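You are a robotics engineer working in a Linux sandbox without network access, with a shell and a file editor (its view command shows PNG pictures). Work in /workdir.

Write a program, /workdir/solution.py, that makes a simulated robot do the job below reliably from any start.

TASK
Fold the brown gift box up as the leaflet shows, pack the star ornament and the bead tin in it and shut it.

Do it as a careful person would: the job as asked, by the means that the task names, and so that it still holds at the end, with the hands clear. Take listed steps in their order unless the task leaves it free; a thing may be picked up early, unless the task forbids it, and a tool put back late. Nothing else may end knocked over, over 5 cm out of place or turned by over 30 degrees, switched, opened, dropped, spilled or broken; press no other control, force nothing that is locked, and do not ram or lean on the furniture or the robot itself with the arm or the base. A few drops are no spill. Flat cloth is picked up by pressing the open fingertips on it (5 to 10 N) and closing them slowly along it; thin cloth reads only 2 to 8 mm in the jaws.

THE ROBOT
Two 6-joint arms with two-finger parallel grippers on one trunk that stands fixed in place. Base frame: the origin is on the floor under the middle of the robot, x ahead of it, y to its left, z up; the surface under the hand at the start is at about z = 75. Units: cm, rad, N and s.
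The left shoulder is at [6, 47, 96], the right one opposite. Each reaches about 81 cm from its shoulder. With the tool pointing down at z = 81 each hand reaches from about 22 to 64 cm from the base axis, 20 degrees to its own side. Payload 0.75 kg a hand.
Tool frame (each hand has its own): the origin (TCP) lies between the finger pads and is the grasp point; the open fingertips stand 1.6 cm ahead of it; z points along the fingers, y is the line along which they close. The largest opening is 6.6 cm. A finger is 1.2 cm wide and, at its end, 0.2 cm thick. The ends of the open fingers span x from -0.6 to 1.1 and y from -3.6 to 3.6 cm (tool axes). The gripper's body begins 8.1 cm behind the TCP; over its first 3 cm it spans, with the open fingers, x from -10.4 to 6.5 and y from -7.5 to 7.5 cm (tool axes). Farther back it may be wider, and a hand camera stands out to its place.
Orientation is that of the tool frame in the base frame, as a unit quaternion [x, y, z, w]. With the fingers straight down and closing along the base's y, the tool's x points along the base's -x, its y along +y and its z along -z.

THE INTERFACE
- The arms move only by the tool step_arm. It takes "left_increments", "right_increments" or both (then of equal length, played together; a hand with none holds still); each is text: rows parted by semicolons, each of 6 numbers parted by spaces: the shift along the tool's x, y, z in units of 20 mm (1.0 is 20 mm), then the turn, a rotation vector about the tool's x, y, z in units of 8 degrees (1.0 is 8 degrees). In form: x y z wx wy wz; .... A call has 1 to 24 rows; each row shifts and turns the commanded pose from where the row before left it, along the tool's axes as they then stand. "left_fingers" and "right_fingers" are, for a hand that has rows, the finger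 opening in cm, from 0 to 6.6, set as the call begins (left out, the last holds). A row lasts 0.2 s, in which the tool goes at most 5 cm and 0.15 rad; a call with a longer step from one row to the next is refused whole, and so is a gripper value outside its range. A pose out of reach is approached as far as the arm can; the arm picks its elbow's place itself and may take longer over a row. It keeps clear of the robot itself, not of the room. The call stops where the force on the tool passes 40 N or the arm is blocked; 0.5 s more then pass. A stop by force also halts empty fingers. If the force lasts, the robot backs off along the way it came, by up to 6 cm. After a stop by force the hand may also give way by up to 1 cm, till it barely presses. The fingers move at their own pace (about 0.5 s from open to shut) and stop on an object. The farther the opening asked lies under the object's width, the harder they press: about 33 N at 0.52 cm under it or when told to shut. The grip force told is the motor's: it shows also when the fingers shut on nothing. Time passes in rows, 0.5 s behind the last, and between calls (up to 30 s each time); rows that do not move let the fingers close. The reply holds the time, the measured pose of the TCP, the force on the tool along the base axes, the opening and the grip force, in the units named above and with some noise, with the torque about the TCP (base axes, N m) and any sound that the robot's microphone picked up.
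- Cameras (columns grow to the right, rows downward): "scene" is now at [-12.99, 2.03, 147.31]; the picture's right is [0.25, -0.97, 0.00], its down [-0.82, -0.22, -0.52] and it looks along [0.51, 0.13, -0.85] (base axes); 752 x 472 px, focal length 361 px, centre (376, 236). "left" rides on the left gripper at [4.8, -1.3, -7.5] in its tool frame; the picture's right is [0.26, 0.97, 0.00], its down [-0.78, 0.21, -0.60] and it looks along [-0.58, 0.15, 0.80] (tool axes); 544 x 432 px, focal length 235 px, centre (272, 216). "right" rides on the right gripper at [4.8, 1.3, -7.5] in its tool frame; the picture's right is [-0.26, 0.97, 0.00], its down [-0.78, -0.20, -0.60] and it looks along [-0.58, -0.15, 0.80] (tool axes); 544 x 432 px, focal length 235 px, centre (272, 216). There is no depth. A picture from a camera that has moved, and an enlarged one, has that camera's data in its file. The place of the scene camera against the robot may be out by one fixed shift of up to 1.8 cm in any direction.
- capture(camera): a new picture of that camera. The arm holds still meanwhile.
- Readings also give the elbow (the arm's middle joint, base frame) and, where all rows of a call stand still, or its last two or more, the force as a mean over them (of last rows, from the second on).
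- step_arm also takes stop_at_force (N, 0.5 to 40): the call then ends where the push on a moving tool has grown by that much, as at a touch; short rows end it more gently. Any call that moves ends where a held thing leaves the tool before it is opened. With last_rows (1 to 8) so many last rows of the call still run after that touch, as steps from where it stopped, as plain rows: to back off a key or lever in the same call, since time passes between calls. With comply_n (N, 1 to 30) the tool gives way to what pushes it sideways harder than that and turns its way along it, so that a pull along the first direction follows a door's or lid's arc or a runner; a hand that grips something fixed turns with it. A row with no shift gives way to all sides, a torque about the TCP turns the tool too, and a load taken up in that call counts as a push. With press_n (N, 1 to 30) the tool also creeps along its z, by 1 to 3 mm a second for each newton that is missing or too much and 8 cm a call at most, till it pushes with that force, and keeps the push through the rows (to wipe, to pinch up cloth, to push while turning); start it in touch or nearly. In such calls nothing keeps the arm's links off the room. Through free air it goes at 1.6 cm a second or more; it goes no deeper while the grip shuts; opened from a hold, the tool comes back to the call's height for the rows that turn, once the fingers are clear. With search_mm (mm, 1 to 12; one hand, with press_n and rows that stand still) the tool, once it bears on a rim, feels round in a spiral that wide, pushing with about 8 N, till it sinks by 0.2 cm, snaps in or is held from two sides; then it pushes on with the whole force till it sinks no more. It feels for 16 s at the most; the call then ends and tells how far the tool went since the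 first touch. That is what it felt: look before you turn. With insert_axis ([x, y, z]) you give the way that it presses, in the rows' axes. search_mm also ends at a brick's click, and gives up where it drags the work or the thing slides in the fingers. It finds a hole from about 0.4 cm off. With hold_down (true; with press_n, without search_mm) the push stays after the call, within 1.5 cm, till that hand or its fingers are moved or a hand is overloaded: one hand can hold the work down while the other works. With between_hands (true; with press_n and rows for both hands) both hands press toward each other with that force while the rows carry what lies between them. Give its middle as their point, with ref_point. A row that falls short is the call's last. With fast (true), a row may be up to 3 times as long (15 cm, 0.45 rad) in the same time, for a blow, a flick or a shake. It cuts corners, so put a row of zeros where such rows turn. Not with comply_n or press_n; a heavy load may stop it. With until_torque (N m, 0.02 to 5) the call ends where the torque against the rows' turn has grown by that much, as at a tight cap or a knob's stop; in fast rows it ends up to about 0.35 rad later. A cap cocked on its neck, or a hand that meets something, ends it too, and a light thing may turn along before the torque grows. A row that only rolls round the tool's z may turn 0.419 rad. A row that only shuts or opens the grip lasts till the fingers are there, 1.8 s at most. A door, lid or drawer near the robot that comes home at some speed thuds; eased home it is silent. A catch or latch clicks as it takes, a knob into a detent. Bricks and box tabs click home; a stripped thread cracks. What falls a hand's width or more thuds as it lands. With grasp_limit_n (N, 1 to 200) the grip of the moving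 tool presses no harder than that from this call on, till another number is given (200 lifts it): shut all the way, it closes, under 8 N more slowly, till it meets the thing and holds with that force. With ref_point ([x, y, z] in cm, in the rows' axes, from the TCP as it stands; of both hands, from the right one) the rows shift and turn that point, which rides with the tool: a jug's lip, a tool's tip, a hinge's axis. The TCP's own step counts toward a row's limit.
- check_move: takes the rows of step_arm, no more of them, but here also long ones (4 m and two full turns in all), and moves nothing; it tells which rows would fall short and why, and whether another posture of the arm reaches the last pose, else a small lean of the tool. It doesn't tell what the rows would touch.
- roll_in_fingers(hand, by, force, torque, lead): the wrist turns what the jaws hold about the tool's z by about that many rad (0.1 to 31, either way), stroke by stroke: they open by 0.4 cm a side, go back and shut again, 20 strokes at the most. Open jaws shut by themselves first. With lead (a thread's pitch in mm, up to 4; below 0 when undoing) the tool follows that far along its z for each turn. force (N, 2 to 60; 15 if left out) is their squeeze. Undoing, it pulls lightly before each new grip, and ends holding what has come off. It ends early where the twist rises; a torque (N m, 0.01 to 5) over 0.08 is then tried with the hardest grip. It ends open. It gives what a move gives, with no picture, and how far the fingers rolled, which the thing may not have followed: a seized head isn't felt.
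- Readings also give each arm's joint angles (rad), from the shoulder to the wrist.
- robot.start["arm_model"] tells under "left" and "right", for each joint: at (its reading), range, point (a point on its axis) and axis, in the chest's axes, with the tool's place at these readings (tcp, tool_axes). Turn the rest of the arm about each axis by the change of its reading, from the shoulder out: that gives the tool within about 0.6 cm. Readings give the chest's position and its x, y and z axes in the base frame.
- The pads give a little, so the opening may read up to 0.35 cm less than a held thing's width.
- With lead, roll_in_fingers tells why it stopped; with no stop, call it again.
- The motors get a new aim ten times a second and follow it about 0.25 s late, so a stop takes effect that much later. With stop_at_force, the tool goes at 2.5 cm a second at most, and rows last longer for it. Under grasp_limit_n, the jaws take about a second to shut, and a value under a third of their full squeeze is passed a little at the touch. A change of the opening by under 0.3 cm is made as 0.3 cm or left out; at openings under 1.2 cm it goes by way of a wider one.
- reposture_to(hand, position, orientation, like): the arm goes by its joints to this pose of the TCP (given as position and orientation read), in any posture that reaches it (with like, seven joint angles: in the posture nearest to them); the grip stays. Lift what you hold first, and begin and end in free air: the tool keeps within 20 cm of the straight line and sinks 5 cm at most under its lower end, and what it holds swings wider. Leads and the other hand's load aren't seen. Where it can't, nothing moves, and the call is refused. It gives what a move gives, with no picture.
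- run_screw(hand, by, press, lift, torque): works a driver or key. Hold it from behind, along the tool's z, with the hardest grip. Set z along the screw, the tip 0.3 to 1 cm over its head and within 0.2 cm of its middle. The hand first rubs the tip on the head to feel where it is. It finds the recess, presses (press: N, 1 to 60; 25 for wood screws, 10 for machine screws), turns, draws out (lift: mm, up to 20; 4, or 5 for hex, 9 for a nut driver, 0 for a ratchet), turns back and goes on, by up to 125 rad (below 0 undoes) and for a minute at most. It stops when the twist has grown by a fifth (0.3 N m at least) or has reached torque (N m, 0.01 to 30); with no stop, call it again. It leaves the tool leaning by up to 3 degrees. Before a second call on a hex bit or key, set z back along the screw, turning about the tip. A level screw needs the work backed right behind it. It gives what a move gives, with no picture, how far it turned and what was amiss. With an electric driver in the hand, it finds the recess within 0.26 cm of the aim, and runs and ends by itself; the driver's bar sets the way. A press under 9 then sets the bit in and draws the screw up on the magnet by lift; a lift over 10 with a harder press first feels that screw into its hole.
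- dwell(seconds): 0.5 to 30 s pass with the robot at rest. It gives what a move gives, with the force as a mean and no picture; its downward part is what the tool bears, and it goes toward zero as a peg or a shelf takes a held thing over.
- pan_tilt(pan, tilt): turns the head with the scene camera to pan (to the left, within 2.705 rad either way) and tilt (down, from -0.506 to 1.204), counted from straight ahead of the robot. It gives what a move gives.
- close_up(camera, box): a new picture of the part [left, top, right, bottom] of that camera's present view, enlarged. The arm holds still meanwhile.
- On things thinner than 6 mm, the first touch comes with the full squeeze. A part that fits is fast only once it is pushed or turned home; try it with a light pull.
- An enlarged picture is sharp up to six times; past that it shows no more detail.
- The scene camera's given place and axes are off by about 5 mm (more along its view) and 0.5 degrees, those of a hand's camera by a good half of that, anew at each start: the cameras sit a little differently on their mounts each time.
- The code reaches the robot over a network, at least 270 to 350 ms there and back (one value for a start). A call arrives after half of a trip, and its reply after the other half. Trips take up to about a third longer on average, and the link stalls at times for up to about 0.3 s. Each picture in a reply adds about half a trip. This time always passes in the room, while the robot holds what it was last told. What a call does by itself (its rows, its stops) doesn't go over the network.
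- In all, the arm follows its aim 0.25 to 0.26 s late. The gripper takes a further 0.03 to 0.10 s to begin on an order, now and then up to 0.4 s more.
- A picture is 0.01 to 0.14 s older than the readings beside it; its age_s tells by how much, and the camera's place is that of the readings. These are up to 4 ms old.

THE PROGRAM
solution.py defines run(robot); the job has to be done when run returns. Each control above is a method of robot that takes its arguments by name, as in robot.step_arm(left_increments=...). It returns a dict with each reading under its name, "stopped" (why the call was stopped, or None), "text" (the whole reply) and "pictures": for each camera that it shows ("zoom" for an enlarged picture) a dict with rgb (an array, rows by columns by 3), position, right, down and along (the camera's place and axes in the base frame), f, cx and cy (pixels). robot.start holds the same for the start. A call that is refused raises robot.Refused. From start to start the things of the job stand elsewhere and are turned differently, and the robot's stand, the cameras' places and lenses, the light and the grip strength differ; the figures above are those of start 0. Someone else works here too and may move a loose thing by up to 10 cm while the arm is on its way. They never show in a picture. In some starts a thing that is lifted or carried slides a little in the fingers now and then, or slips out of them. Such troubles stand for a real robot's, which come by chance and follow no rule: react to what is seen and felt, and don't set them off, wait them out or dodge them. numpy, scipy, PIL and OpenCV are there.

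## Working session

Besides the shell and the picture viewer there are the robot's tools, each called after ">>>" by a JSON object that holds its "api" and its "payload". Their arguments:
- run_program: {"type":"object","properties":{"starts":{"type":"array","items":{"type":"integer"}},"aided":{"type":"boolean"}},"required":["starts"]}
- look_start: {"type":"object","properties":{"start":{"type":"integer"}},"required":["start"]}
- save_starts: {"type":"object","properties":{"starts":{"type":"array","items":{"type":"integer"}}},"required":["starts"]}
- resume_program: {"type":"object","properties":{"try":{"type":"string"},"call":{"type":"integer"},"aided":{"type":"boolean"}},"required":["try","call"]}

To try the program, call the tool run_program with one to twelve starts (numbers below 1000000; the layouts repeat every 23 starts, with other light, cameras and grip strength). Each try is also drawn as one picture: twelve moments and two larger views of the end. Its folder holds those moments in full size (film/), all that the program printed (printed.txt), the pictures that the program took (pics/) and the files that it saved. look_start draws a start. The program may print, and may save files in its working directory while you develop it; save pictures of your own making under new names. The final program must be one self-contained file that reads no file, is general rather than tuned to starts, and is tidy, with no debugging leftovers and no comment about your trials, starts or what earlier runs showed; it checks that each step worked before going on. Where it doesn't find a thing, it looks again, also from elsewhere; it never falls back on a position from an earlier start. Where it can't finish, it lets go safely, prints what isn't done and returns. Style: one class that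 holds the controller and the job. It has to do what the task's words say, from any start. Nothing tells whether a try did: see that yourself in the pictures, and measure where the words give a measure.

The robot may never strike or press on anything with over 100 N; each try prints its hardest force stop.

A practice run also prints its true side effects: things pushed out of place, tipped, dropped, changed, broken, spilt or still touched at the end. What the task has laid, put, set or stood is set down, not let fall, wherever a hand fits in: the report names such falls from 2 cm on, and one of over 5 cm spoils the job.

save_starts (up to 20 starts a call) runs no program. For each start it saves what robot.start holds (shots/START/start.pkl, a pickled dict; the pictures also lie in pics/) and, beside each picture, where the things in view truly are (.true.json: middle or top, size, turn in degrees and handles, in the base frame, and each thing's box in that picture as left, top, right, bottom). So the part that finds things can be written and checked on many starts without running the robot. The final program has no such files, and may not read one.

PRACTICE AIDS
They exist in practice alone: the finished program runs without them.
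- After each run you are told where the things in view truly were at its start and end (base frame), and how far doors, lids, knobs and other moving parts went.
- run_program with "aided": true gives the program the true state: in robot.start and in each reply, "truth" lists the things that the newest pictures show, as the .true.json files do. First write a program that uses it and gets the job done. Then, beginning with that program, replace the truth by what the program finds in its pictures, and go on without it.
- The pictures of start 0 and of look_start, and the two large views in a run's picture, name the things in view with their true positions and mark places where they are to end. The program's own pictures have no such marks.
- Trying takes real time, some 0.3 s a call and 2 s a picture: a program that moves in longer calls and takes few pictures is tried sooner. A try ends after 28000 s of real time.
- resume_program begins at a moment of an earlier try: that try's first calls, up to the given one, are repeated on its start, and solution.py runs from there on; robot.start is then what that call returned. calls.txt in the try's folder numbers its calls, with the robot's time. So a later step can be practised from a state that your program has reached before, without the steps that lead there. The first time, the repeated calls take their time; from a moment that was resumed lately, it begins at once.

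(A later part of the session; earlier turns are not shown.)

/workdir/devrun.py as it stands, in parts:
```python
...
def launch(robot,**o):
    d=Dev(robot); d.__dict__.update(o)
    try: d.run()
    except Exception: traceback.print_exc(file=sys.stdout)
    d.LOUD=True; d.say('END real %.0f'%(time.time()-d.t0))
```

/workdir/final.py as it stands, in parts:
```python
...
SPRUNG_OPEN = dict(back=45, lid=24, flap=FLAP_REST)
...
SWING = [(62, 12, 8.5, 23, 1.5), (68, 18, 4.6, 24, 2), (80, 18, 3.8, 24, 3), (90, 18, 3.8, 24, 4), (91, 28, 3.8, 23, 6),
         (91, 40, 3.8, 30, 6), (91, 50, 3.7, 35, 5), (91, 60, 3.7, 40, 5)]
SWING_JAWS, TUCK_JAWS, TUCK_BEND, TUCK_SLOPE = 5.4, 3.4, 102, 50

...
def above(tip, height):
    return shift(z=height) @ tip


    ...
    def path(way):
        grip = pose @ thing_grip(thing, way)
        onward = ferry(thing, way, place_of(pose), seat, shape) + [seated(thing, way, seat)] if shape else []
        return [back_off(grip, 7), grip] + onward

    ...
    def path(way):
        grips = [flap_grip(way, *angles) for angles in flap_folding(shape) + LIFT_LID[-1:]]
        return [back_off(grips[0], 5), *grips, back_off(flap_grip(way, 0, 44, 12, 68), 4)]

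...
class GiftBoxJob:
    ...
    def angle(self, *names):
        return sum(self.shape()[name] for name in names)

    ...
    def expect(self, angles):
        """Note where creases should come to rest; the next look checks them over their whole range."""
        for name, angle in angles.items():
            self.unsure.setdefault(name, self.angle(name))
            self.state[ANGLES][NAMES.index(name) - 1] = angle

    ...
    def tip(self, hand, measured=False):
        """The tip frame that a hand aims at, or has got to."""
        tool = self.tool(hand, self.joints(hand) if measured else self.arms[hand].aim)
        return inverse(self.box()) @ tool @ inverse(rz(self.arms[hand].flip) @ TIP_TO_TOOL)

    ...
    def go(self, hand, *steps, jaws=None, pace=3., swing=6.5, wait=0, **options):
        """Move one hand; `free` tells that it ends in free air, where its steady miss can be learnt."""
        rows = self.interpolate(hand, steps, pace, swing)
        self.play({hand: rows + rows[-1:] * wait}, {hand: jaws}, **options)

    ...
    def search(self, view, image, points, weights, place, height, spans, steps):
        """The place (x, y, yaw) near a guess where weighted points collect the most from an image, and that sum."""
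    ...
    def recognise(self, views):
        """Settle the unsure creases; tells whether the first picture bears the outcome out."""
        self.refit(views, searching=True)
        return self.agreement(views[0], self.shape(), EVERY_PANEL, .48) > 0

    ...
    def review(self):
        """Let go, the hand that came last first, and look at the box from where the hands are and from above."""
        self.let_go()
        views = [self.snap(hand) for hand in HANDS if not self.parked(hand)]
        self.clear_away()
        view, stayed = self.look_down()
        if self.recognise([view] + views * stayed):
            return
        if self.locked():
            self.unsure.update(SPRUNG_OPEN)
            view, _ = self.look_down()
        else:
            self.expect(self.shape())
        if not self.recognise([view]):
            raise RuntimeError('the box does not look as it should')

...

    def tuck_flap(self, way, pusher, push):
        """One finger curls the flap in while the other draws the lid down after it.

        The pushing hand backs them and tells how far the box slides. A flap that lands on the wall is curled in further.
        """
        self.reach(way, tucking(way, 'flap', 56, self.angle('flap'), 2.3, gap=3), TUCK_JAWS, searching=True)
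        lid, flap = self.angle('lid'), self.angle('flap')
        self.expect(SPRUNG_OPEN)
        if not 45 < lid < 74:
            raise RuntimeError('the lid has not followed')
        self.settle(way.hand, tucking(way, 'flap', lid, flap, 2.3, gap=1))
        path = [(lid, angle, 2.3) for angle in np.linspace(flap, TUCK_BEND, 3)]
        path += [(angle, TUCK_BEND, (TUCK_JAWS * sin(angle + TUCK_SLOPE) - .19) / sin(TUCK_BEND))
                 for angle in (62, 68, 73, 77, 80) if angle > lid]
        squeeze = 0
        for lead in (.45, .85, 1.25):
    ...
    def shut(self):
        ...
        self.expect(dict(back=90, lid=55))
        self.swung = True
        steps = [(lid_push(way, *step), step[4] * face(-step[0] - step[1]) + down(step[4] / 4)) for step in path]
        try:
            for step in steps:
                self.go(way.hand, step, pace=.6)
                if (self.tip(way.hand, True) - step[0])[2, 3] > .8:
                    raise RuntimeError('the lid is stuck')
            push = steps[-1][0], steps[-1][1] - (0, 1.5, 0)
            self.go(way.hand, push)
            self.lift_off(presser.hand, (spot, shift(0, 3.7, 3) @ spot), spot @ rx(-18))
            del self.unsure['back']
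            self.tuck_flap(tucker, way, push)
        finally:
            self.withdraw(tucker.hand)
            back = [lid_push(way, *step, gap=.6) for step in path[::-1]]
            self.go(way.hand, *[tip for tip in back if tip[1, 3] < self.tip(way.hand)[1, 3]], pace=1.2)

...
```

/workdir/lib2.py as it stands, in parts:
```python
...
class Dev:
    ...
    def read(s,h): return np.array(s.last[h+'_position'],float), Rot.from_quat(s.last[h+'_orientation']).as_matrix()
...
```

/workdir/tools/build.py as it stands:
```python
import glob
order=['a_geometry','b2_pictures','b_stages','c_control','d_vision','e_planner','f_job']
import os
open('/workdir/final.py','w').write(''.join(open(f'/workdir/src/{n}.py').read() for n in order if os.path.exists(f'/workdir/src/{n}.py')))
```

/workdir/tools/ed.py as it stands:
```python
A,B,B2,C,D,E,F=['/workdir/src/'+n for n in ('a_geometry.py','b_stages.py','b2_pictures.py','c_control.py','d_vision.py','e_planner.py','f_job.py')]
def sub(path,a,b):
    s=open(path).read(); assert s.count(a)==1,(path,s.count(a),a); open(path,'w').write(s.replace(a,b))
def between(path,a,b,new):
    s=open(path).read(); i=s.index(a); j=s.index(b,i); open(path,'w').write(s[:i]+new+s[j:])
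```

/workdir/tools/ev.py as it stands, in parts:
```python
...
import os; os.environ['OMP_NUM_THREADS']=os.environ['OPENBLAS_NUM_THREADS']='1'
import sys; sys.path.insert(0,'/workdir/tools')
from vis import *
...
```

```bash
cd /workdir && python - <<'E'
import sys; sys.path.insert(0,'/workdir/tools')
from ed import *
sub(F,'''        """Let go, the hand that came last first, and look at the box from where the hands are and from above."""''',
'''        """Let go, the hand that came last first, and look at the box from where the hands are and from above.

        A lid may spring open some seconds after it was let go, so it is always judged once more from a later picture.
        """''')
sub(F,"        if self.recognise([view] + views * stayed):\n","        if self.recognise([view] + views * stayed) and not self.swung:\n")
E
python tools/build.py; cat tools/ev.py | head -50; for d in runs/09[2-9]_* runs/10[0-6]_*; do [ -f $d/log.txt ] && echo -n "$(basename $d):$(grep -c 'BEGIN shut' $d/log.txt)/$(grep -c 'TROUBLE shut' $d/log.txt) "; done; echo; grep -l "shut the lid" runs/*/printed.txt | tr '\n' ' '
```

```text
"""ev.py variant runs... : replay released fits, report errors of unsure creases"""
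import os; os.environ['OMP_NUM_THREADS']=os.environ['OPENBLAS_NUM_THREADS']='1'
import sys; sys.path.insert(0,'/workdir/tools')
from vis import *
import final, multiprocessing as mp
cv2.setNumThreads(1)
if sys.argv[1]!='-': exec(open(sys.argv[1]).read())
def one(p):
    r=pickle.load(open(p,'rb'))
    if not r.get('released') or not r['unsure'] or r['step']=='shut' and not os.environ.get('SHUT'): return None
    r,views,T=load(p); J.engaged=r['engaged']; J.clicks=int(r['known'].get('front',0)>85 and r['known'].get('top',0)>65)
    J.refit(views,True); e=errs(T)
    return p,{n:(T.angles[n],x) for n,x in e.items() if n in r['unsure']}
if __name__=='__main__':
    files=sorted(f for a in sys.argv[2:] for f in glob.glob('/workdir/runs/%s*/fit*.pkl'%a)); t=time.time()
    with mp.Pool(2) as P: R=[x for x in P.map(one,files,8) if x]
    by={}
    for p,e in R:
        for n,(a,x) in e.items(): by.setdefault(n.replace('right ','').replace('left ',''),[]).append(x)
    print(len(R),'fits %.0fs'%(time.time()-t),' '.join('%s n%d %+.1f/%.1f'%(n,len(v),np.median(v),np.mean(np.abs(v))) for n,v in by.items()))
    bad=['%s/%s:'%(p.split('/')[-2][1:].replace('_start','/'),p[-6:-4])+','.join('%s=%.0f%+.0f'%(SHORT[n],a,x) for n,(a,x) in e.items() if abs(x)>5) for p,e in R if any(abs(x)>5 for a,x in e.values())]
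    print(len(bad),' '.join(bad))
093_start131:0/0 094_start131:0/0 095_start231:2/1 095_start232:2/1 095_start234:2/1 095_start235:2/1 095_start236:4/2 095_start241:2/1 095_start242:2/2 095_start243:1/7 095_start244:2/1 095_start245:2/1 095_start246:2/1 095_start247:2/1 096_start242:1/0 097_start242:1/0 099_start248:0/0 099_start249:0/0 099_start258:0/0 106_start248:1/0 106_start249:1/0 106_start258:1/0 106_start260:1/0 106_start261:1/0 106_start262:1/0 
runs/057_start0/printed.txt runs/058_start0/printed.txt runs/059_start0/printed.txt runs/060_start0/printed.txt runs/062_start0/printed.txt runs/063_start0/printed.txt runs/064_start0/printed.txt runs/066_start0/printed.txt runs/067_start0/printed.txt runs/068_start0/printed.txt runs/070_start2/printed.txt runs/070_start3/printed.txt runs/070_start5/printed.txt runs/071_start1/printed.txt runs/071_start2/printed.txt runs/071_start3/printed.txt runs/071_start8/printed.txt runs/072_start1/printed.txt runs/072_start2/printed.txt runs/072_start3/printed.txt runs/072_start4/printed.txt runs/073_start3/printed.txt runs/074_start3/printed.txt runs/075_start3/printed.txt runs/077_start52/printed.txt runs/077_start57/printed.txt runs/077_start59/printed.txt runs/077_start61/printed.txt runs/079_start85/printed.txt runs/080_start85/printed.txt runs/081_start85/printed.txt runs/082_start100/printed.txt runs/082_start109/printed.txt runs/082_start111/printed.txt runs/082_start114/printed.txt runs/082_start97/printed.txt runs/083_start111/printed.txt runs/083_start131/printed.txt runs/090_start131/printed.txt runs/092_start232/printed.txt runs/092_start235/printed.txt runs/092_start236/printed.txt runs/092_start240/printed.txt runs/092_start241/printed.txt runs/095_start231/printed.txt runs/095_start232/printed.txt runs/095_start234/printed.txt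 runs/095_start235/printed.txt runs/095_start236/printed.txt runs/095_start241/printed.txt runs/095_start242/printed.txt runs/095_start243/printed.txt runs/095_start244/printed.txt runs/095_start245/printed.txt runs/095_start246/printed.txt runs/095_start247/printed.txt runs/096_start242/printed.txt runs/098_start248/printed.txt runs/098_start249/printed.txt runs/098_start258/printed.txt runs/099_start248/printed.txt runs/099_start249/printed.txt runs/099_start258/printed.txt runs/107_start265/printed.txt runs/107_start266/printed.txt 
```

```bash
cd /workdir && cat > solution.py <<'E'
import sys; sys.path.insert(0,'/workdir')
from devrun import launch
def run(robot): launch(robot,REPAIR=False,DETAIL=('shut!',))
E
```

```text
(no output)
```

>>> {"api": "run_program", "payload": {"starts": [265,266,269,288,289], "aided": true}}

```text
start 265: the program ran to its end; ended at 1897 s after 881 calls; force stops 0; side effects: none; picture: runs/108_start265/film.png
truly, at the start (base frame, cm): brown gift box middle [42.5, 2.8, 75.1], turned 151.0 degrees; star ornament middle [40.2, 30.5, 76.4], turned -80.0 degrees; brown gift box inside top [42.4, 2.7, 75.3], turned 151.0 degrees; bead tin middle [49.5, 30.5, 76.4], turned -90.0 degrees; brown gift box right back ear middle [28.4, -1.6, 75.1], turned to 0.0 degrees (shut 90.0, open 0.0); brown gift box right side middle [33.5, 7.7, 75.1], turned to -0.0 degrees (shut 90.0, open 0.0); brown gift box back wall middle [37.3, -6.6, 75.1], turned to -0.0 degrees (shut 90.0, open 0.0); brown gift box right lid wing middle [24.2, -11.4, 75.1], turned to 0.0 degrees (shut 90.0, open 0.0); folded yellow t-shirt middle [40.0, 46.5, 78.1], turned -89.0 degrees; brown gift box lid middle [32.4, -15.5, 75.1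], turned to 0.0 degrees (shut 90.0, open 0.0); brown gift box right front ear middle [38.6, 17.2, 75.1], turned to -0.0 degrees (shut 90.0, open 0.0); folded red t-shirt middle [41.0, 46.9, 76.0], turned -91.0 degrees; brown gift box front wall middle [47.6, 12.3, 75.1], turned to -0.0 degrees (shut 90.0, open 0.0); brown gift box left back ear middle [46.3, -11.4, 75.1], turned to 0.0 degrees (shut 90.0, open 0.0); brown gift box left side middle [51.4, -2.0, 75.1], turned to -0.0 degrees (shut 90.0, open 0.0); brown gift box wall top middle [49.0, 14.8, 75.1], turned to -0.0 degrees (shut 90.0, open 0.0)
truly, at the end (base frame, cm): brown gift box middle [41.8, 7.7, 75.1], turned -173.0 degrees; brown gift box inside top [41.8, 7.5, 75.3], turned -173.0 degrees; folded yellow t-shirt middle [40.0, 46.5, 78.1], turned -89.0 degrees; paint dabber middle [39.0, -34.5, 78.9], turned 90.0 degrees; folded red t-shirt middle [41.0, 46.9, 76.0], turned -91.0 degrees; ornament board middle [45.0, 30.5, 75.3], turned -90.0 degrees; orange beaker middle [49.0, -36.0, 77.3], turned 90.0 degrees; brown gift box wall top middle [40.8, 15.5, 80.3], turned to 89.9 degrees (shut 90.0, open 0.0); brown gift box front wall middle [40.7, 15.8, 77.7], turned to 89.4 degrees (shut 90.0, open 0.0); brown gift box inner wall middle [40.8, 15.1, 77.7], turned to 89.3 degrees (shut 90.0, open 0.0); brown gift box lid flap middle [40.9, 14.7, 78.1], turned to 87.0 degrees (shut 90.0, open 0.0)
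truly, parts that move: brown gift box right back ear turns from 90 (shut) to 0 (open) degrees: 0 at the start, -6.7 to 148.2 on the way, 89.5 at the end; brown gift box right side turns from 90 (shut) to 0 (open) degrees: -0 at the start, -0 to 139.3 on the way, 90 at the end; brown gift box back wall turns from 90 (shut) to 0 (open) degrees: -0 at the start, -1.7 to 90.5 on the way, 87.5 at the end; brown gift box right lid wing turns from 90 (shut) to 0 (open) degrees: 0 at the start, 0 to 154.2 on the way, 90.5 at the end; brown gift box lid turns from 90 (shut) to 0 (open) degrees: 0 at the start, -0.8 to 92.7 on the way, 92.7 at the end; brown gift box right front ear turns from 90 (shut) to 0 (open) degrees: -0 at the start, -6.7 to 147.9 on the way, 89.6 at the end; brown gift box front wall turns from 90 (shut) to 0 (open) degrees: -0 at the start, -2 to 91.6 on the way, 89.4 at the end; brown gift box left back ear turns from 90 (shut) to 0 (open) degrees: 0 at the start, 0 to 143.6 on the way, 89.5 at the end
Trying to fold the right side up: the left arm cannot reach that far.
Trying to fold the front up and roll it in: a move fell short.
The box is folded, packed and shut.
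[881 1887s] END real 1373

start 266: the program ran to its end; ended at 2041 s after 993 calls; force stops 1, the hardest at 41 N; side effects: none; picture: runs/108_start266/film.png
truly, at the start (base frame, cm): brown gift box middle [48.4, -24.7, 75.1], turned -134.0 degrees; star ornament middle [42.5, 7.2, 76.4], turned 115.0 degrees; brown gift box inside top [48.5, -24.8, 75.3], turned -134.0 degrees; bead tin middle [33.5, 4.7, 76.4], turned 105.0 degrees; ornament board middle [37.9, 5.9, 75.3], turned 105.0 degrees; brown gift box right side middle [41.3, -32.1, 75.1], turned to -0.0 degrees (shut 90.0, open 0.0); brown gift box right front ear middle [33.5, -24.6, 75.1], turned to -0.0 degrees (shut 90.0, open 0.0); brown gift box inner wall middle [36.5, -13.3, 75.1], turned to 0.0 degrees (shut 90.0, open 0.0); brown gift box left front ear middle [47.6, -9.9, 75.1], turned to -0.0 degrees (shut 90.0, open 0.0); brown gift box wall top middle [38.5, -15.3, 75.1], turned to -0.0 degrees (shut 90.0, open 0.0); brown gift box front wall middle [40.6, -17.3, 75.1], turned to -0.0 degrees (shut 90.0, open 0.0); brown gift box right back ear middle [49.0, -39.4, 75.1], turned to 0.0 degrees (shut 90.0, open 0.0); folded yellow t-shirt middle [40.0, 26.5, 78.1], turned -89.0 degrees; brown gift box back wall middle [56.1, -32.1, 75.1], turned to -0.0 degrees (shut 90.0, open 0.0); folded red t-shirt middle [41.0, 26.9, 76.0], turned -91.0 degrees; brown gift box left side middle [55.4, -17.3, 75.1], turned to -0.0 degrees (shut 90.0, open 0.0)
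truly, at the end (base frame, cm): brown gift box middle [35.4, -8.6, 75.1], turned -173.0 degrees; brown gift box inside top [35.5, -8.7, 75.3], turned -173.0 degrees; paint dabber middle [39.0, -54.5, 78.9], turned 90.0 degrees; folded yellow t-shirt middle [40.0, 26.5, 78.1], turned -89.0 degrees; folded red t-shirt middle [41.0, 26.9, 76.0], turned -91.0 degrees; brown gift box right back ear middle [31.6, -17.0, 77.7], turned to 89.5 degrees (shut 90.0, open 0.0); brown gift box back wall middle [36.5, -16.8, 77.7], turned to 87.7 degrees (shut 90.0, open 0.0); orange beaker middle [49.0, -56.0, 77.3], turned 90.0 degrees; brown gift box right lid wing middle [28.3, -9.9, 78.0], turned to 88.3 degrees (shut 90.0, open 0.0); brown gift box lid middle [35.5, -9.3, 79.9], turned to 94.7 degrees (shut 90.0, open 0.0); brown gift box right side middle [27.8, -9.5, 77.7], turned to 89.7 degrees (shut 90.0, open 0.0)
truly, parts that move: brown gift box right side turns from 90 (shut) to 0 (open) degrees: -0 at the start, -0 to 133.9 on the way, 89.7 at the end; brown gift box right front ear turns from 90 (shut) to 0 (open) degrees: -0 at the start, -0.1 to 145.2 on the way, 89.6 at the end; brown gift box inner wall turns from 90 (shut) to 0 (open) degrees: 0 at the start, 0 to 135 on the way, 89.9 at the end; brown gift box left front ear turns from 90 (shut) to 0 (open) degrees: -0 at the start, -2.1 to 145.3 on the way, 89.6 at the end; brown gift box wall top turns from 90 (shut) to 0 (open) degrees: -0 at the start, -0.2 to 90.9 on the way, 89.3 at the end; brown gift box front wall turns from 90 (shut) to 0 (open) degrees: -0 at the start, -1.8 to 90.7 on the way, 89.4 at the end; brown gift box right back ear turns from 90 (shut) to 0 (open) degrees: 0 at the start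, -0.8 to 148.3 on the way, 89.5 at the end; brown gift box back wall turns from 90 (shut) to 0 (open) degrees: -0 at the start, -1.6 to 90.5 on the way, 87.7 at the end
Trying to fold the front up and roll it in: stopped in row 6 (right hand): the force on the tool passed its limit at 41 N (the readings are from after the stop); the commanded pose is now the measured one.
Trying to fold the front up and roll it in: the left jaws hold 4.4 cm.
Trying to pack the star ornament: the right jaws hold 5.2 cm.
The box is folded, packed and shut.
[993 2036s] END real 1428

start 269: the program ran to its end; ended at 1594 s after 742 calls; force stops 0; side effects: none; picture: runs/108_start269/film.png
truly, at the start (base frame, cm): brown gift box middle [50.5, -13.9, 75.1], turned -178.0 degrees; star ornament middle [44.9, 14.8, 76.4], turned -86.0 degrees; brown gift box inside top [50.5, -14.1, 75.3], turned -178.0 degrees; bead tin middle [54.1, 13.9, 76.4], turned -96.0 degrees; brown gift box right side middle [40.3, -14.3, 75.1], turned to -0.0 degrees (shut 90.0, open 0.0); brown gift box right front ear middle [39.9, -3.6, 75.1], turned to -0.0 degrees (shut 90.0, open 0.0); brown gift box right back ear middle [40.8, -25.0, 75.1], turned to 0.0 degrees (shut 90.0, open 0.0); ornament board middle [49.7, 14.4, 75.3], turned -96.0 degrees; brown gift box front wall middle [50.1, -3.2, 75.1], turned to -0.0 degrees (shut 90.0, open 0.0); brown gift box wall top middle [50.0, -0.3, 75.1], turned to -0.0 degrees (shut 90.0, open 0.0); brown gift box back wall middle [51.0, -24.6, 75.1], turned to -0.0 degrees (shut 90.0, open 0.0); brown gift box inner wall middle [49.9, 2.6, 75.1], turned to 0.0 degrees (shut 90.0, open 0.0); folded yellow t-shirt middle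 [45.0, 31.5, 78.1], turned -89.0 degrees; brown gift box right lid wing middle [42.2, -35.5, 75.1], turned to 0.0 degrees (shut 90.0, open 0.0); folded red t-shirt middle [46.0, 31.9, 76.0], turned -91.0 degrees; brown gift box left side middle [60.7, -13.5, 75.1], turned to -0.0 degrees (shut 90.0, open 0.0)
truly, at the end (base frame, cm): brown gift box middle [39.6, -5.9, 75.1], turned 180.0 degrees; brown gift box inside top [39.6, -6.1, 75.3], turned 180.0 degrees; paint dabber middle [44.0, -49.5, 78.9], turned 90.0 degrees; folded yellow t-shirt middle [45.0, 31.5, 78.1], turned -89.0 degrees; folded red t-shirt middle [46.0, 31.9, 76.0], turned -91.0 degrees; orange beaker middle [54.0, -51.0, 77.3], turned 90.0 degrees; brown gift box back wall middle [39.5, -14.2, 77.7], turned to 87.7 degrees (shut 90.0, open 0.0)
truly, parts that move: brown gift box right side turns from 90 (shut) to 0 (open) degrees: -0 at the start, -0 to 137.6 on the way, 90.8 at the end; brown gift box right front ear turns from 90 (shut) to 0 (open) degrees: -0 at the start, -4.2 to 141.4 on the way, 89.6 at the end; brown gift box right back ear turns from 90 (shut) to 0 (open) degrees: 0 at the start, -4.3 to 147.9 on the way, 89.5 at the end; brown gift box front wall turns from 90 (shut) to 0 (open) degrees: -0 at the start, -1.9 to 90.6 on the way, 89.5 at the end; brown gift box wall top turns from 90 (shut) to 0 (open) degrees: -0 at the start, -0 to 95 on the way, 91.6 at the end; brown gift box back wall turns from 90 (shut) to 0 (open) degrees: -0 at the start, -2 to 90.5 on the way, 87.7 at the end; brown gift box inner wall turns from 90 (shut) to 0 (open) degrees: 0 at the start, 0 to 130.7 on the way, 87.6 at the end; brown gift box right lid wing turns from 90 (shut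) to 0 (open) degrees: 0 at the start, 0 to 152.1 on the way, 88.3 at the end
The box is folded, packed and shut.
[742 1582s] END real 1191

start 288: the program ran to its end; ended at 1964 s after 941 calls; force stops 0; side effects: none; picture: runs/108_start288/film.png
truly, at the start (base frame, cm): brown gift box middle [42.5, 2.8, 75.1], turned 151.0 degrees; star ornament middle [40.2, 30.5, 76.4], turned -80.0 degrees; brown gift box inside top [42.4, 2.7, 75.3], turned 151.0 degrees; bead tin middle [49.5, 30.5, 76.4], turned -90.0 degrees; brown gift box back wall middle [37.3, -6.6, 75.1], turned to -0.0 degrees (shut 90.0, open 0.0); brown gift box right back ear middle [28.4, -1.6, 75.1], turned to 0.0 degrees (shut 90.0, open 0.0); folded yellow t-shirt middle [40.0, 46.5, 78.1], turned -89.0 degrees; brown gift box right side middle [33.5, 7.7, 75.1], turned to -0.0 degrees (shut 90.0, open 0.0); folded red t-shirt middle [41.0, 46.9, 76.0], turned -91.0 degrees; brown gift box lid middle [32.4, -15.5, 75.1], turned to 0.0 degrees (shut 90.0, open 0.0); brown gift box right lid wing middle [24.2, -11.4, 75.1], turned to 0.0 degrees (shut 90.0, open 0.0); brown gift box left back ear middle [46.3, -11.4, 75.1], turned to 0.0 degrees (shut 90.0, open 0.0); ornament board middle [45.0, 30.5, 75.3], turned -90.0 degrees; brown gift box left side middle [51.4, -2.0, 75.1], turned to -0.0 degrees (shut 90.0, open 0.0); brown gift box front wall middle [47.6, 12.3, 75.1], turned to -0.0 degrees (shut 90.0, open 0.0); brown gift box left lid wing middle [40.3, -20.2, 75.1], turned to 0.0 degrees (shut 90.0, open 0.0)
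truly, at the end (base frame, cm): brown gift box middle [42.9, 7.8, 75.1], turned -173.0 degrees; brown gift box inside top [43.0, 7.6, 75.3], turned -173.0 degrees; folded yellow t-shirt middle [40.0, 46.5, 78.1], turned -89.0 degrees; paint dabber middle [39.0, -34.5, 78.9], turned 90.0 degrees; folded red t-shirt middle [41.0, 46.9, 76.0], turned -91.0 degrees; ornament board middle [44.8, 30.5, 75.3], turned -90.0 degrees; orange beaker middle [49.0, -36.0, 77.3], turned 90.0 degrees; brown gift box wall top middle [41.9, 15.6, 80.3], turned to 90.5 degrees (shut 90.0, open 0.0); brown gift box front wall middle [41.9, 15.9, 77.7], turned to 89.4 degrees (shut 90.0, open 0.0); brown gift box inner wall middle [42.0, 15.2, 77.7], turned to 88.7 degrees (shut 90.0, open 0.0); brown gift box lid flap middle [42.0, 14.8, 78.1], turned to 86.9 degrees (shut 90.0, open 0.0)
truly, parts that move: brown gift box back wall turns from 90 (shut) to 0 (open) degrees: -0 at the start, -1.4 to 90.5 on the way, 87.5 at the end; brown gift box right back ear turns from 90 (shut) to 0 (open) degrees: 0 at the start, -4.9 to 146.9 on the way, 89.5 at the end; brown gift box right side turns from 90 (shut) to 0 (open) degrees: -0 at the start, -0 to 138 on the way, 89.8 at the end; brown gift box lid turns from 90 (shut) to 0 (open) degrees: 0 at the start, -0.8 to 92.8 on the way, 92.8 at the end; brown gift box right lid wing turns from 90 (shut) to 0 (open) degrees: 0 at the start, 0 to 153.8 on the way, 88.9 at the end; brown gift box left back ear turns from 90 (shut) to 0 (open) degrees: 0 at the start, -2.7 to 147.9 on the way, 89.5 at the end; brown gift box left side turns from 90 (shut) to 0 (open) degrees: -0 at the start, -0 to 136.5 on the way, 90.1 at the end; brown gift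 box front wall turns from 90 (shut) to 0 (open) degrees: -0 at the start, -2.9 to 90.7 on the way, 89.4 at the end
Trying to shut the lid: the flap has caught on the front wall.
The box is folded, packed and shut.
[941 1953s] END real 1510

start 289: the program ran to its end; ended at 1887 s after 911 calls; force stops 0; side effects: none; picture: runs/108_start289/film.png
truly, at the start (base frame, cm): brown gift box middle [48.4, -24.7, 75.1], turned -134.0 degrees; star ornament middle [42.5, 7.2, 76.4], turned 115.0 degrees; brown gift box inside top [48.5, -24.8, 75.3], turned -134.0 degrees; bead tin middle [33.5, 4.7, 76.4], turned 105.0 degrees; ornament board middle [37.9, 5.9, 75.3], turned 105.0 degrees; folded yellow t-shirt middle [40.0, 26.5, 78.1], turned -89.0 degrees; brown gift box right front ear middle [33.5, -24.6, 75.1], turned to -0.0 degrees (shut 90.0, open 0.0); folded red t-shirt middle [41.0, 27.0, 76.0], turned -91.0 degrees; brown gift box inner wall middle [36.5, -13.3, 75.1], turned to 0.0 degrees (shut 90.0, open 0.0); brown gift box front wall middle [40.6, -17.3, 75.1], turned to -0.0 degrees (shut 90.0, open 0.0); brown gift box wall top middle [38.5, -15.3, 75.1], turned to -0.0 degrees (shut 90.0, open 0.0); brown gift box left front ear middle [47.6, -9.9, 75.1], turned to -0.0 degrees (shut 90.0, open 0.0); brown gift box right side middle [41.3, -32.1, 75.1], turned to -0.0 degrees (shut 90.0, open 0.0); brown gift box right back ear middle [49.0, -39.4, 75.1], turned to 0.0 degrees (shut 90.0, open 0.0); brown gift box left side middle [55.4, -17.3, 75.1], turned to -0.0 degrees (shut 90.0, open 0.0); brown gift box back wall middle [56.1, -32.1, 75.1], turned to -0.0 degrees (shut 90.0, open 0.0)
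truly, at the end (base frame, cm): brown gift box middle [35.5, -9.9, 75.1], turned -173.0 degrees; brown gift box inside top [35.5, -10.1, 75.3], turned -173.0 degrees; paint dabber middle [39.0, -54.5, 78.9], turned 90.0 degrees; folded yellow t-shirt middle [40.0, 26.5, 78.1], turned -89.0 degrees; folded red t-shirt middle [41.0, 27.0, 76.0], turned -91.0 degrees; brown gift box right back ear middle [31.6, -18.3, 77.7], turned to 89.5 degrees (shut 90.0, open 0.0); brown gift box back wall middle [36.4, -18.2, 77.7], turned to 87.5 degrees (shut 90.0, open 0.0); orange beaker middle [49.0, -56.0, 77.3], turned 90.0 degrees; brown gift box right lid wing middle [28.4, -11.2, 78.2], turned to 91.1 degrees (shut 90.0, open 0.0); brown gift box lid middle [35.5, -10.7, 80.2], turned to 92.8 degrees (shut 90.0, open 0.0); brown gift box right side middle [27.9, -10.8, 77.7], turned to 90.6 degrees (shut 90.0, open 0.0)
truly, parts that move: brown gift box right front ear turns from 90 (shut) to 0 (open) degrees: -0 at the start, -6 to 145 on the way, 89.6 at the end; brown gift box inner wall turns from 90 (shut) to 0 (open) degrees: 0 at the start, 0 to 133.9 on the way, 88.5 at the end; brown gift box front wall turns from 90 (shut) to 0 (open) degrees: -0 at the start, -0.8 to 90.6 on the way, 89.4 at the end; brown gift box wall top turns from 90 (shut) to 0 (open) degrees: -0 at the start, -0.1 to 92.2 on the way, 90.7 at the end; brown gift box left front ear turns from 90 (shut) to 0 (open) degrees: -0 at the start, -3.1 to 141.9 on the way, 89.6 at the end; brown gift box right side turns from 90 (shut) to 0 (open) degrees: -0 at the start, -0 to 138.9 on the way, 90.6 at the end; brown gift box right back ear turns from 90 (shut) to 0 (open) degrees: 0 at the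 start, -6.2 to 148.3 on the way, 89.5 at the end; brown gift box left side turns from 90 (shut) to 0 (open) degrees: -0 at the start, -0 to 136.9 on the way, 89.3 at the end
Trying to fold the back up: the left jaws hold 0.0 cm.
The box is folded, packed and shut.
[911 1876s] END real 1314
```

```bash
cd /workdir && cp old/final_107.py solution.py && awk '/GOAL shut/{p=1} p' runs/108_start288/log.txt | grep -v "TEXT" | sed 's/op [0-9.]*\/[0-9]* //g; s/\[ */[/g; s/  */ /g; s/peek //; s/ go \[[^]]*\] [^ ]*//' | cut -c1-215 | sed -n '1,3p;19,56p'
```

```text
[573 1332s] GOAL shut the lid lack 118 real 1010
[573 1332s] BEGIN shut [41.4 7.5 7. ] cost 0.3 ['right 0 0', 'left 0 0 0 -60 0', 'left 0 0']
[573 1332s] bear left 0.0 0.0 0.0 -60.0 0.0
[607 1383s] 11 lid=60 | l r-49.9 tip [0.13 7.66 5.45] miss [0.1 0.1 -0.1] F [-1 1 11] r r54.5 tip [-0.54 -6.81 4.67] miss [-0.5 0. -0.8] F [-1 -3 0]
[609 1385s] 12 lid=66 | l r-49.9 tip [0.14 7.67 5.44] miss [0.1 0.1 -0.1] F [-1 0 11] r r49.8 tip [-0.47 -6.75 4.5 ] miss [-0.5 -0.1 -0.6] F [-3 -5 3]
[611 1386s] 13 | l r-49.9 tip [0.15 7.67 5.44] miss [0.1 0.1 -0.1] F [-1 0 11] r r49.4 tip [-0.43 -6.76 4.51] miss [-0.4 -0.1 -0.6] F [-3 -3 6]
[614 1389s] lying shut scene True 0.81 of 80 [41.4 7.5 7. ] 0
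[614 1389s] lying shut left True 0.34 of 36 [41.4 7.5 7. ] 0
[617 1394s] fit 67 ls 0s true [41.5 7.6 7. ] perr [-0. 0.1 0.2] | lid=66(-0) Rb=90(-5) Lb=90(-3)
[619 1398s] move r r49.8 tip [-0.44 -6.71 4.54] miss [-0.3 -0. -0.6] F [0 1 2] l r-39.8 tip [0. 6.9 11.95] miss [0. -0. -0.1] F [-3 2 0]
[621 1399s] 14 lid=77 | r r49.2 tip [-0.43 -6.73 4.01] miss [-0.4 -0.1 -1.1] F [-3 -2 4] l r-39.7 tip [0.01 6.31 11.25] miss [0. 0. -0.] F [-3 2 1]
[623 1401s] 15 lid=75 | r r49.4 tip [-0.39 -6.5 4.02] miss [-0.4 0. -1.1] F [0 -1 1] l r-39.8 tip [-0.33 5.01 10.73] miss [-0.3 -0.4 -0. ] F [-2 3 0]
[625 1403s] 16 lid=74 | r r49.7 tip [-0.54 -6.23 4.16] miss [-0.5 0.4 -1. ] F [4 1 0] l r-40.2 tip [-0.73 4.13 10.45] miss [-0.7 -0.8 0. ] F [-2 2 1]
[627 1406s] 17 lid=79 | r r49.5 tip [-0.86 -6.13 4.09] miss [-0.9 0.5 -1. ] F [2 1 -2] l r-40.0 tip [-0.77 4.5 9.18] miss [-0.8 -0.8 -0.1] F [0 -1 2]
[629 1408s] 18 lid=83 flap=58 | r r49.5 tip [-0.97 -6.08 4.05] miss [-1. 0.6 -1.1] F [2 1 -2] l r-40.2 tip [-0.7 4.62 8.2 ] miss [-0.7 -0.9 0.1] F [-1 -1 3]
[631 1410s] 19 lid=86 flap=40 | r r49.4 tip [-1. -6.04 4.02] miss [-1. 0.6 -1.1] F [2 0 0] l r-40.3 tip [-0.66 4.59 7.45] miss [-0.7 -1. 0.2] F [-1 0 4]
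[633 1411s] 20 back=88 lid=89 flap=21 | r r49.3 tip [-1.01 -6.07 3.99] miss [-1. 0.6 -1.1] F [2 -1 1] l r-40.8 tip [-0.67 4.49 7.1 ] miss [-0.7 -1.1 0.6] F [-1 3 7]
[635 1414s] 21 lid=80 flap=43 | r r49.3 tip [-1.05 -6.07 3.97] miss [-1. 0.6 -1.1] F [0 1 -1] l r-40.1 tip [-0.58 4.65 9.22] miss [-0.6 -0.7 -0. ] F [0 0 -2]
[637 1416s] 22 | r r49.3 tip [-1.06 -6.07 3.97] miss [-1.1 0.6 -1.1] F [1 0 0] l r-40.0 tip [-0.65 4.64 9.26] miss [-0.7 -0.7 0. ] F [0 0 -1]
[639 1418s] 23 lid=85 | r r49.3 tip [-1.07 -6.08 3.97] miss [-1.1 0.6 -1.1] F [1 0 0] l r-39.9 tip [-0.62 4.75 8.12] miss [-0.6 -0.8 0. ] F [1 -1 2]
[641 1420s] 24 lid=88 flap=35 | r r49.3 tip [-1.07 -6.08 3.96] miss [-1.1 0.6 -1.2] F [2 0 0] l r-40.4 tip [-0.65 4.6 7.46] miss [-0.6 -1. 0.3] F [-1 0 4]
[643 1422s] 25 lid=90 flap=19 | r r49.3 tip [-1.05 -6.09 3.95] miss [-1. 0.5 -1.2] F [1 -1 1] l r-40.6 tip [-0.53 4.55 7.1 ] miss [-0.5 -1.1 0.6] F [-2 2 6]
[645 1425s] 26 lid=82 flap=40 | r r49.3 tip [-1.08 -6.09 3.95] miss [-1.1 0.5 -1.2] F [0 0 0] l r-40.1 tip [-0.52 4.66 9.18] miss [-0.5 -0.7 -0.1] F [0 0 -2]
[647 1426s] 27 | r r49.3 tip [-1.09 -6.09 3.95] miss [-1.1 0.5 -1.2] F [0 -1 0] l r-40.1 tip [-0.51 4.65 9.22] miss [-0.5 -0.7 -0. ] F [-1 0 -1]
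[649 1428s] 28 lid=86 | r r49.3 tip [-1.09 -6.08 3.96] miss [-1.1 0.5 -1.2] F [-1 -2 0] l r-40.0 tip [-0.54 4.7 8.08] miss [-0.5 -0.8 -0. ] F [1 0 2]
[651 1430s] 29 lid=89 flap=35 | r r49.3 tip [-1.09 -6.08 3.96] miss [-1.1 0.6 -1.2] F [1 -1 1] l r-40.5 tip [-0.6 4.68 7.49] miss [-0.6 -0.9 0.3] F [0 1 4]
[653 1432s] 30 lid=90 flap=17 | r r49.3 tip [-1.1 -6.09 3.95] miss [-1.1 0.5 -1.2] F [2 -1 -1] l r-41.1 tip [-0.47 4.58 7.05] miss [-0.5 -1. 0.5] F [-1 1 6]
[655 1436s] 31 back=90 lid=86 flap=32 | r r49.0 tip [-0.65 -6.7 3.87] miss [-0.6 -0.1 -1.2] F [-1 1 1] l r-14.5 tip [-0.02 6.37 6.53] miss [-0. 0.1 -0.5] F [-2 3 2]
[657 1441s] 32 back=88 lid=93 flap=-29 | r r49.0 tip [-0.63 -6.73 3.87] miss [-0.6 -0.1 -1.2] F [-1 1 0] l r0.8 tip [0.04 6.47 5.25] miss [0. 0.2 -0.2] F [1 2 10]
[660 1448s] 33 back=86 lid=77 flap=-5 | r r64.0 tip [0.19 -20.28 9.86] miss [0.2 -0. -0.1] F [3 1 -3]
[667 1461s] fit 68 s 3s true [41.4 9.5 6. ] perr [-0.1 0.1 0. ] | flap=-2(+1)
[668 1461s] fit 69 s 3s true [41.4 9.5 6. ] perr [-0.1 0. -0. ] | flap=-2(+0)
[668 1461s] GOAL shut the lid lack 71 real 1139
[672 1478s] fit 70 ls 0s true [41.4 9.5 6. ] perr [-0.1 -0. 0. ] | 
[674 1482s] move l r-0.2 tip [-0.1 7.8 6.18] miss [-0.1 -0. -0.1] F [3 -3 -1]
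[675 1483s] move l r0.4 tip [0.27 7.86 6.47] miss [0.3 0. 0.2] F [-1 1 -2]
[676 1484s] move l r-0.1 tip [0.01 7.79 6.35] miss [0. -0. 0.] F [3 -3 0]
[678 1485s] 34 back=50 | l r0.1 tip [0.17 7.79 1.99] miss [0.2 -0. -0. ] F [1 0 1]
[680 1488s] 35 | l r-0.0 tip [0.17 7.82 1.92] miss [0.2 -0. -0.1] F [1 -1 7]
[682 1491s] 36 | l r-0.0 tip [-6.2 4.48 1.91] miss [0.2 0.1 -0.1] F [2 0 1]
[682 1491s] haul left [41.3 9.5 6. ] -> [37.5 6. 22.5]
```

```bash
cd /workdir && cat > tools/tuckstat.py <<'E'
import sys,glob,re
for a in sys.argv[1:]:
  for d in sorted(glob.glob('/workdir/runs/%s*'%a)):
    try: L=open(d+'/log.txt').read().split('\n')
    except OSError: continue
    idx=[i for i,l in enumerate(L) if 'BEGIN shut' in l]
    for i in idx:
        end=next((j for j in range(i+1,len(L)) if 'GOAL' in L[j]),len(L)); out=[]; lid=flap=''; phase='S'
        place=re.search(r'shut (\[.*?\])',L[i]).group(1)
        for l in L[i:end]:
            if 'lying shut' in l and phase=='S': phase='T'; out.append('|')
            m=re.search(r'fit \d+ ls .*lid=(\d+)\(([-+]\d+)\)',l)
            if m: out.append('FIT%s%s'%m.groups()); continue
            m=re.search(r'(?:\| |  move |\] )r op \S+ r\S+ tip \[.*?\] miss \[(.*?)\]',l) or re.search(r' r op \S+ r\S+ tip \[.*?\] miss \[(.*?)\]',l)
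            if m and ('peek' in l or 'move' in l):
                x=re.search(r' lid=(\d+)',l); f=re.search(r' flap=(-?\d+)',l)
                out.append('%s%s%s'%(m.group(1).split()[2],'/'+x.group(1) if x else '','f'+f.group(1) if f else ''))
        k=out.index('|') if '|' in out else len(out)
        print(d[-12:].replace('_start','/'),re.sub(' +',' ',place),' '.join(out[max(0,k-6):k+13]))
E
python tools/tuckstat.py 106 108; sed -n '/def go(/,/def settle/p' src/c_control.py
```

```text
106/248 [38.1 2.9 8.3] -0.3 -0.8 -0.9 -0.7 -0.6 -0.5 | FIT66+1 -0.8 -0.8 -0.8 -0.8 -0.8 -0.8 -0.8 -1.1 -1.1 -0.1
106/249 [41.2 7.6 -7.5] -0.5 -0.9 -0.8 -0.6 -0.5 -0.5 | FIT66-0 -0.6 -0.7 -0.7 -0.7 -0.8 -0.8 -0.8 -0.8 -0.8 -1.3 -1.3
106/258 [39.9 7.1 7.1] -0.5 -0.8 -1.1 -0.8 -0.7 -0.7 | FIT66+1 -0.8 -0.7 -0.7 -0.7 -0.7 -0.7 -0.8 -0.8 -0.9 -0.2
106/260 [41.5 8.3 7.1] -0.5 -0.9 -0.9 -0.7 -0.7 -0.6 | FIT67+0 -0.7 -0.7 -0.7 -0.7 -0.6 -0.6 -0.6 -0.6 -0.6 -0.6 -0.6
106/261 [35.6 3. -0.3] -0.4 -0.7 -0.7 -0.5 -0.5 -0.5 | FIT66-1 -0.6 -0.5 -0.4 -0.4 -0.4 -0.4 -0.5 -0.6 -0.7 -0.
106/262 [34.8 2.7 8. ] -0.2 -0.7 -0.8 -0.7 -0.5 -0.5 | FIT66+0 -0.5 -0.4 -0.4 -0.4 -0.4 -0.4 -0.4 -0.5 -0.5 0.1
108/265 [41.6 7.6 7.6] -0.6/34 -1.2 -1.3/45 -1./51 -0.9/59 -0.9 | FIT58+1 -0.9 -0.9 -0.9f90 -0.7f119 -0.8/61f114 -0.9/67 -1./72 -1./76f116 -1./81 -1.1/85f92 -1.1/93f87
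108/266 [ 35.8 -10.3 7.5] -0.1/35 -0.3/38 -0.2/44 -0./50 -0.1/62 -0.1 | FIT62-1 -0.1 -0.1 -0.1 -0.4/66 -0.4f86 -0.5/78 -0.5 -0.5 -0.4 -0.4 -0.4
108/269 [39.9 -5.4 -1.1] -0.4/30 -0.6/35 -0.7/46 -0.6/56 -0.6/66 -0.6 | FIT66+1 -0.8/70 -0.6/75f84 -0.6f106 -0.6/80f108 -0.6/84 -0.6/87f110 -0.6/88f112 -0.8f90 -0.9/95f85 -0.2
108/288 [41.4 7.5 7. ] -0.5/38 -0.8/42 -1./52 -0.8/60 -0.6/66 -0.6 | FIT66-0 -0.6 -1.1/77 -1.1/75 -1./74 -1./79 -1.1/83f58 -1.1/86f40 -1.1/89f21 -1.1/80f43 -1.1 -1.1/85
108/288 [37.6 6.1 23.3] -0.3 -1.1/52 -1.2/58 -1./65 -0.5 -0.5 | FIT67-1 -1.2/80 -1.1/77 -1.1 -1.1 -1.1/82f59 -1.1/85f45 -1.1/88f24 -1.1/79f46 -1.1 -1.1/84 -1.1/86f40
108/288 [43.1 7.7 7.5] -0.6 -1.1/50 -1.1/55 -1./65 -0.5 -0.5 | FIT68-0 -0.6 -0.7/74f85 -0.7f110 -0.6/82f117 -0.6/85 -0.6/82f113 -0.7/86f92 -0.8/93f87 -0.1
108/289 [ 35.9 -10. 6.3] -0.1/31 -0.3/34 -0.4/44 -0.2/52 -0.3/63 -0.3 | FIT63+0 -0.2 -0.3f91 -0.2/64f112 -0.2/69 -0.2/73f110 -0.3/77 -0.3/81 -0.3/72f102 -0.3f103 -0.3f109 -0.3f112
    def go(self, hand, *steps, jaws=None, pace=3., swing=6.5, wait=0, **options):
        """Move one hand; `free` tells that it ends in free air, where its steady miss can be learnt."""
        rows = self.interpolate(hand, steps, pace, swing)
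        self.play({hand: rows + rows[-1:] * wait}, {hand: jaws}, **options)

    def go_together(self, paths, pace=3., swing=6.5):
        self.play({hand: self.interpolate(hand, steps, pace, swing) for hand, steps in paths.items()}, {})

    def settle(self, hand, *steps, jaws=None):
```

```bash
cd /workdir && sed -n '/def compensate(/,/def go(/p' src/c_control.py; grep -n "FRICTION\|COMPLIANCE\|STIFF" src/*.py | head
```

```text
    def compensate(self, hand, joints, force):
        """The pose to command so that the soft, sticking joints reach their aim and bear the force."""
        arm = self.arms[hand]
        change = joints - arm.aim
        arm.aim, arm.load, arm.trend = joints, force, np.clip(arm.trend + change / .002, -1, 1)
        points, axes = joint_axes(hand, joints)
        place = forward(hand, joints)[-1][:3, 3]
        give = np.cross(axes, place - points) @ force / JOINT_STIFFNESS
        friction = np.array([4, .25 * np.hypot(*(place - SHOULDER[hand])[:2]), 7.5, 3, 2, 6]) * 1e-3
        held = np.clip(np.abs(give) / friction, 0, 1) * (np.abs(change) < .002)
        return forward(hand, joints - arm.bias + give + friction * arm.trend * (1 - held))[-1]

    def call(self, control, **arguments):
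        try:
            reply = getattr(self.robot, control)(**arguments)
        except self.robot.Refused as refusal:
            raise RuntimeError(f'{control} was refused: {refusal}') from None
        self.reply = {**self.reply, **reply}
        self.clicks += reply['text'].count('click')
        return reply

    def pause(self, seconds):
        self.call('dwell', seconds=seconds)

    def anchor(self, hand):
        """Rows are relative, and a halt leaves the robot's command only roughly known; a move to a pose fixes it again."""
        arm = self.arms[hand]
        self.call('reposture_to', hand=hand, position=arm.command[:3, 3].tolist(), like=self.reply[f'{hand}_joint angles'],
                  orientation=Rotation.from_matrix(arm.command[:3, :3]).as_quat().tolist())
        arm.adrift = False

    def send(self, commands, jaws, **options):
        """Play the commanded poses of one or both hands together; card that is only pushed may slide off the fingers."""
        last, rows = {hand: self.arms[hand].command for hand in commands}, []
        for index in range(max(map(len, commands.values()))):
            goals = {hand: poses[min(index, len(poses) - 1)] for hand, poses in commands.items()}
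            count = 1 + int(max(max(np.linalg.norm((goals[hand] - last[hand])[:3, 3]) / 4.9,
                                    np.linalg.norm(rotation_between(last[hand], goals[hand])) / .147) for hand in goals))
            rows += [{hand: blend(last[hand], goals[hand], (k + 1) / count) for hand in goals} for k in range(count)]
            last = goals
        options.update({f'{hand}_fingers': float(np.clip(width, 0, WIDE)) for hand, width in jaws.items() if width is not None})
        for first in range(0, len(rows), 24):
            for hand in commands:
                poses = [row[hand] for row in rows[first:first + 24]]
                options[f'{hand}_increments'] = increments([self.arms[hand].command] + poses)
                self.arms[hand].command = poses[-1]
            reply = self.call('step_arm', **options)
            stop, short = reply['stopped'], re.search(r'out of reach[^(]*?(\d+) \(', reply['text'])
            halted = HANDS if stop else list(commands) * bool(short)
            rest = {hand: [self.arms[hand].command] for hand in halted}
            for hand in halted:
                self.arms[hand].command = self.reading(hand) if stop else rows[first + int(short[1]) - 1][hand]
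                self.arms[hand].adrift = True
            slip = re.search(r'row (\d+) \((\w+) hand\): the held thing left', stop or '')
            if slip and not self.arms[slip[2]].holding:
                rest.update({hand: [row[hand] for row in rows[first + int(slip[1]) - 1:]] for hand in commands})
                return self.send(rest, jaws)
            for hand in halted:
                vars(self.arms[hand]).update(aim=self.joints(hand), trend=np.zeros(6), load=np.zeros(3))
            if halted:
                raise RuntimeError(stop or 'a move fell short')

    def play(self, rows, jaws, free=False, **options):
        before = {hand: self.arms[hand].aim for hand in rows}
        self.send({hand: [self.compensate(hand, *row) for row in rows[hand]] for hand in rows}, jaws, **options)
        for hand in rows if free else ():
            arm = self.arms[hand]
            miss = np.clip(self.joints(hand) - arm.aim, -.02, .02) * (np.abs(arm.aim - before[hand]) > .01)
            arm.bias = np.clip(arm.bias + .4 * miss, -.04, .04)

    def go(self, hand, *steps, jaws=None, pace=3., swing=6.5, wait=0, **options):
src/a_geometry.py:122:JOINT_STIFFNESS = np.array([95, 230, 180, 55, 80, 20]) * 100.  # N cm per rad
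src/c_control.py:116:        give = np.cross(axes, place - points) @ force / JOINT_STIFFNESS
```

```bash
cd /workdir && python - <<'E'
import sys; sys.path.insert(0,'/workdir/tools')
from ed import *
sub(B,"(91, 40, 3.8, 30, 6), (91, 50, 3.7, 35, 5), (91, 60, 3.7, 40, 5)]","(91, 39, 3.8, 30, 6), (91, 48, 3.7, 34, 5), (91, 56, 3.7, 38, 4.5)]")
sub(F,"    def tuck_flap(self, way, pusher, push):","    def tuck_flap(self, way, pusher, hold):")
sub(F,"        lid, flap = self.angle('lid'), self.angle('flap')\n        self.expect(SPRUNG_OPEN)","        lid, flap, push = self.angle('lid'), self.angle('flap'), (self.tip(pusher.hand), hold)\n        self.expect(SPRUNG_OPEN)")
sub(F,"""            push = steps[-1][0], steps[-1][1] - (0, 1.5, 0)
            self.go(way.hand, push)
""","""            self.go(way.hand, (steps[-1][0], LID_HOLD))
""")
sub(F,"self.tuck_flap(tucker, way, push)","self.tuck_flap(tucker, way)")
sub(F,"    def tuck_flap(self, way, pusher, hold):","    def tuck_flap(self, way, pusher):")
sub(F,"(self.tip(pusher.hand), hold)","(self.tip(pusher.hand), LID_HOLD)")
sub(B,"SWING_JAWS, TUCK_JAWS,","LID_HOLD = np.array([0, 1, -3.5])  # a harder push would let the lid sink before its flap is curled in\nSWING_JAWS, TUCK_JAWS,")
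E
python tools/build.py && cat > solution.py <<'E'
import sys; sys.path.insert(0,'/workdir')
from devrun import launch
def run(robot): launch(robot,REPAIR=False,DETAIL=('shut!',),resume='/workdir/runs/108_start288/ck573.pkl')
E
ls runs/108_start288/ck5*; grep -n "^57[2-5] " runs/108_start288/calls.txt
```

```text
runs/108_start288/ck503.pkl
runs/108_start288/ck53.pkl
runs/108_start288/ck544.pkl
runs/108_start288/ck573.pkl
572:572 1332.2 s step_arm
573:573 1332.6 s close_up
574:574 1337.2 s step_arm
575:575 1337.5 s capture
```

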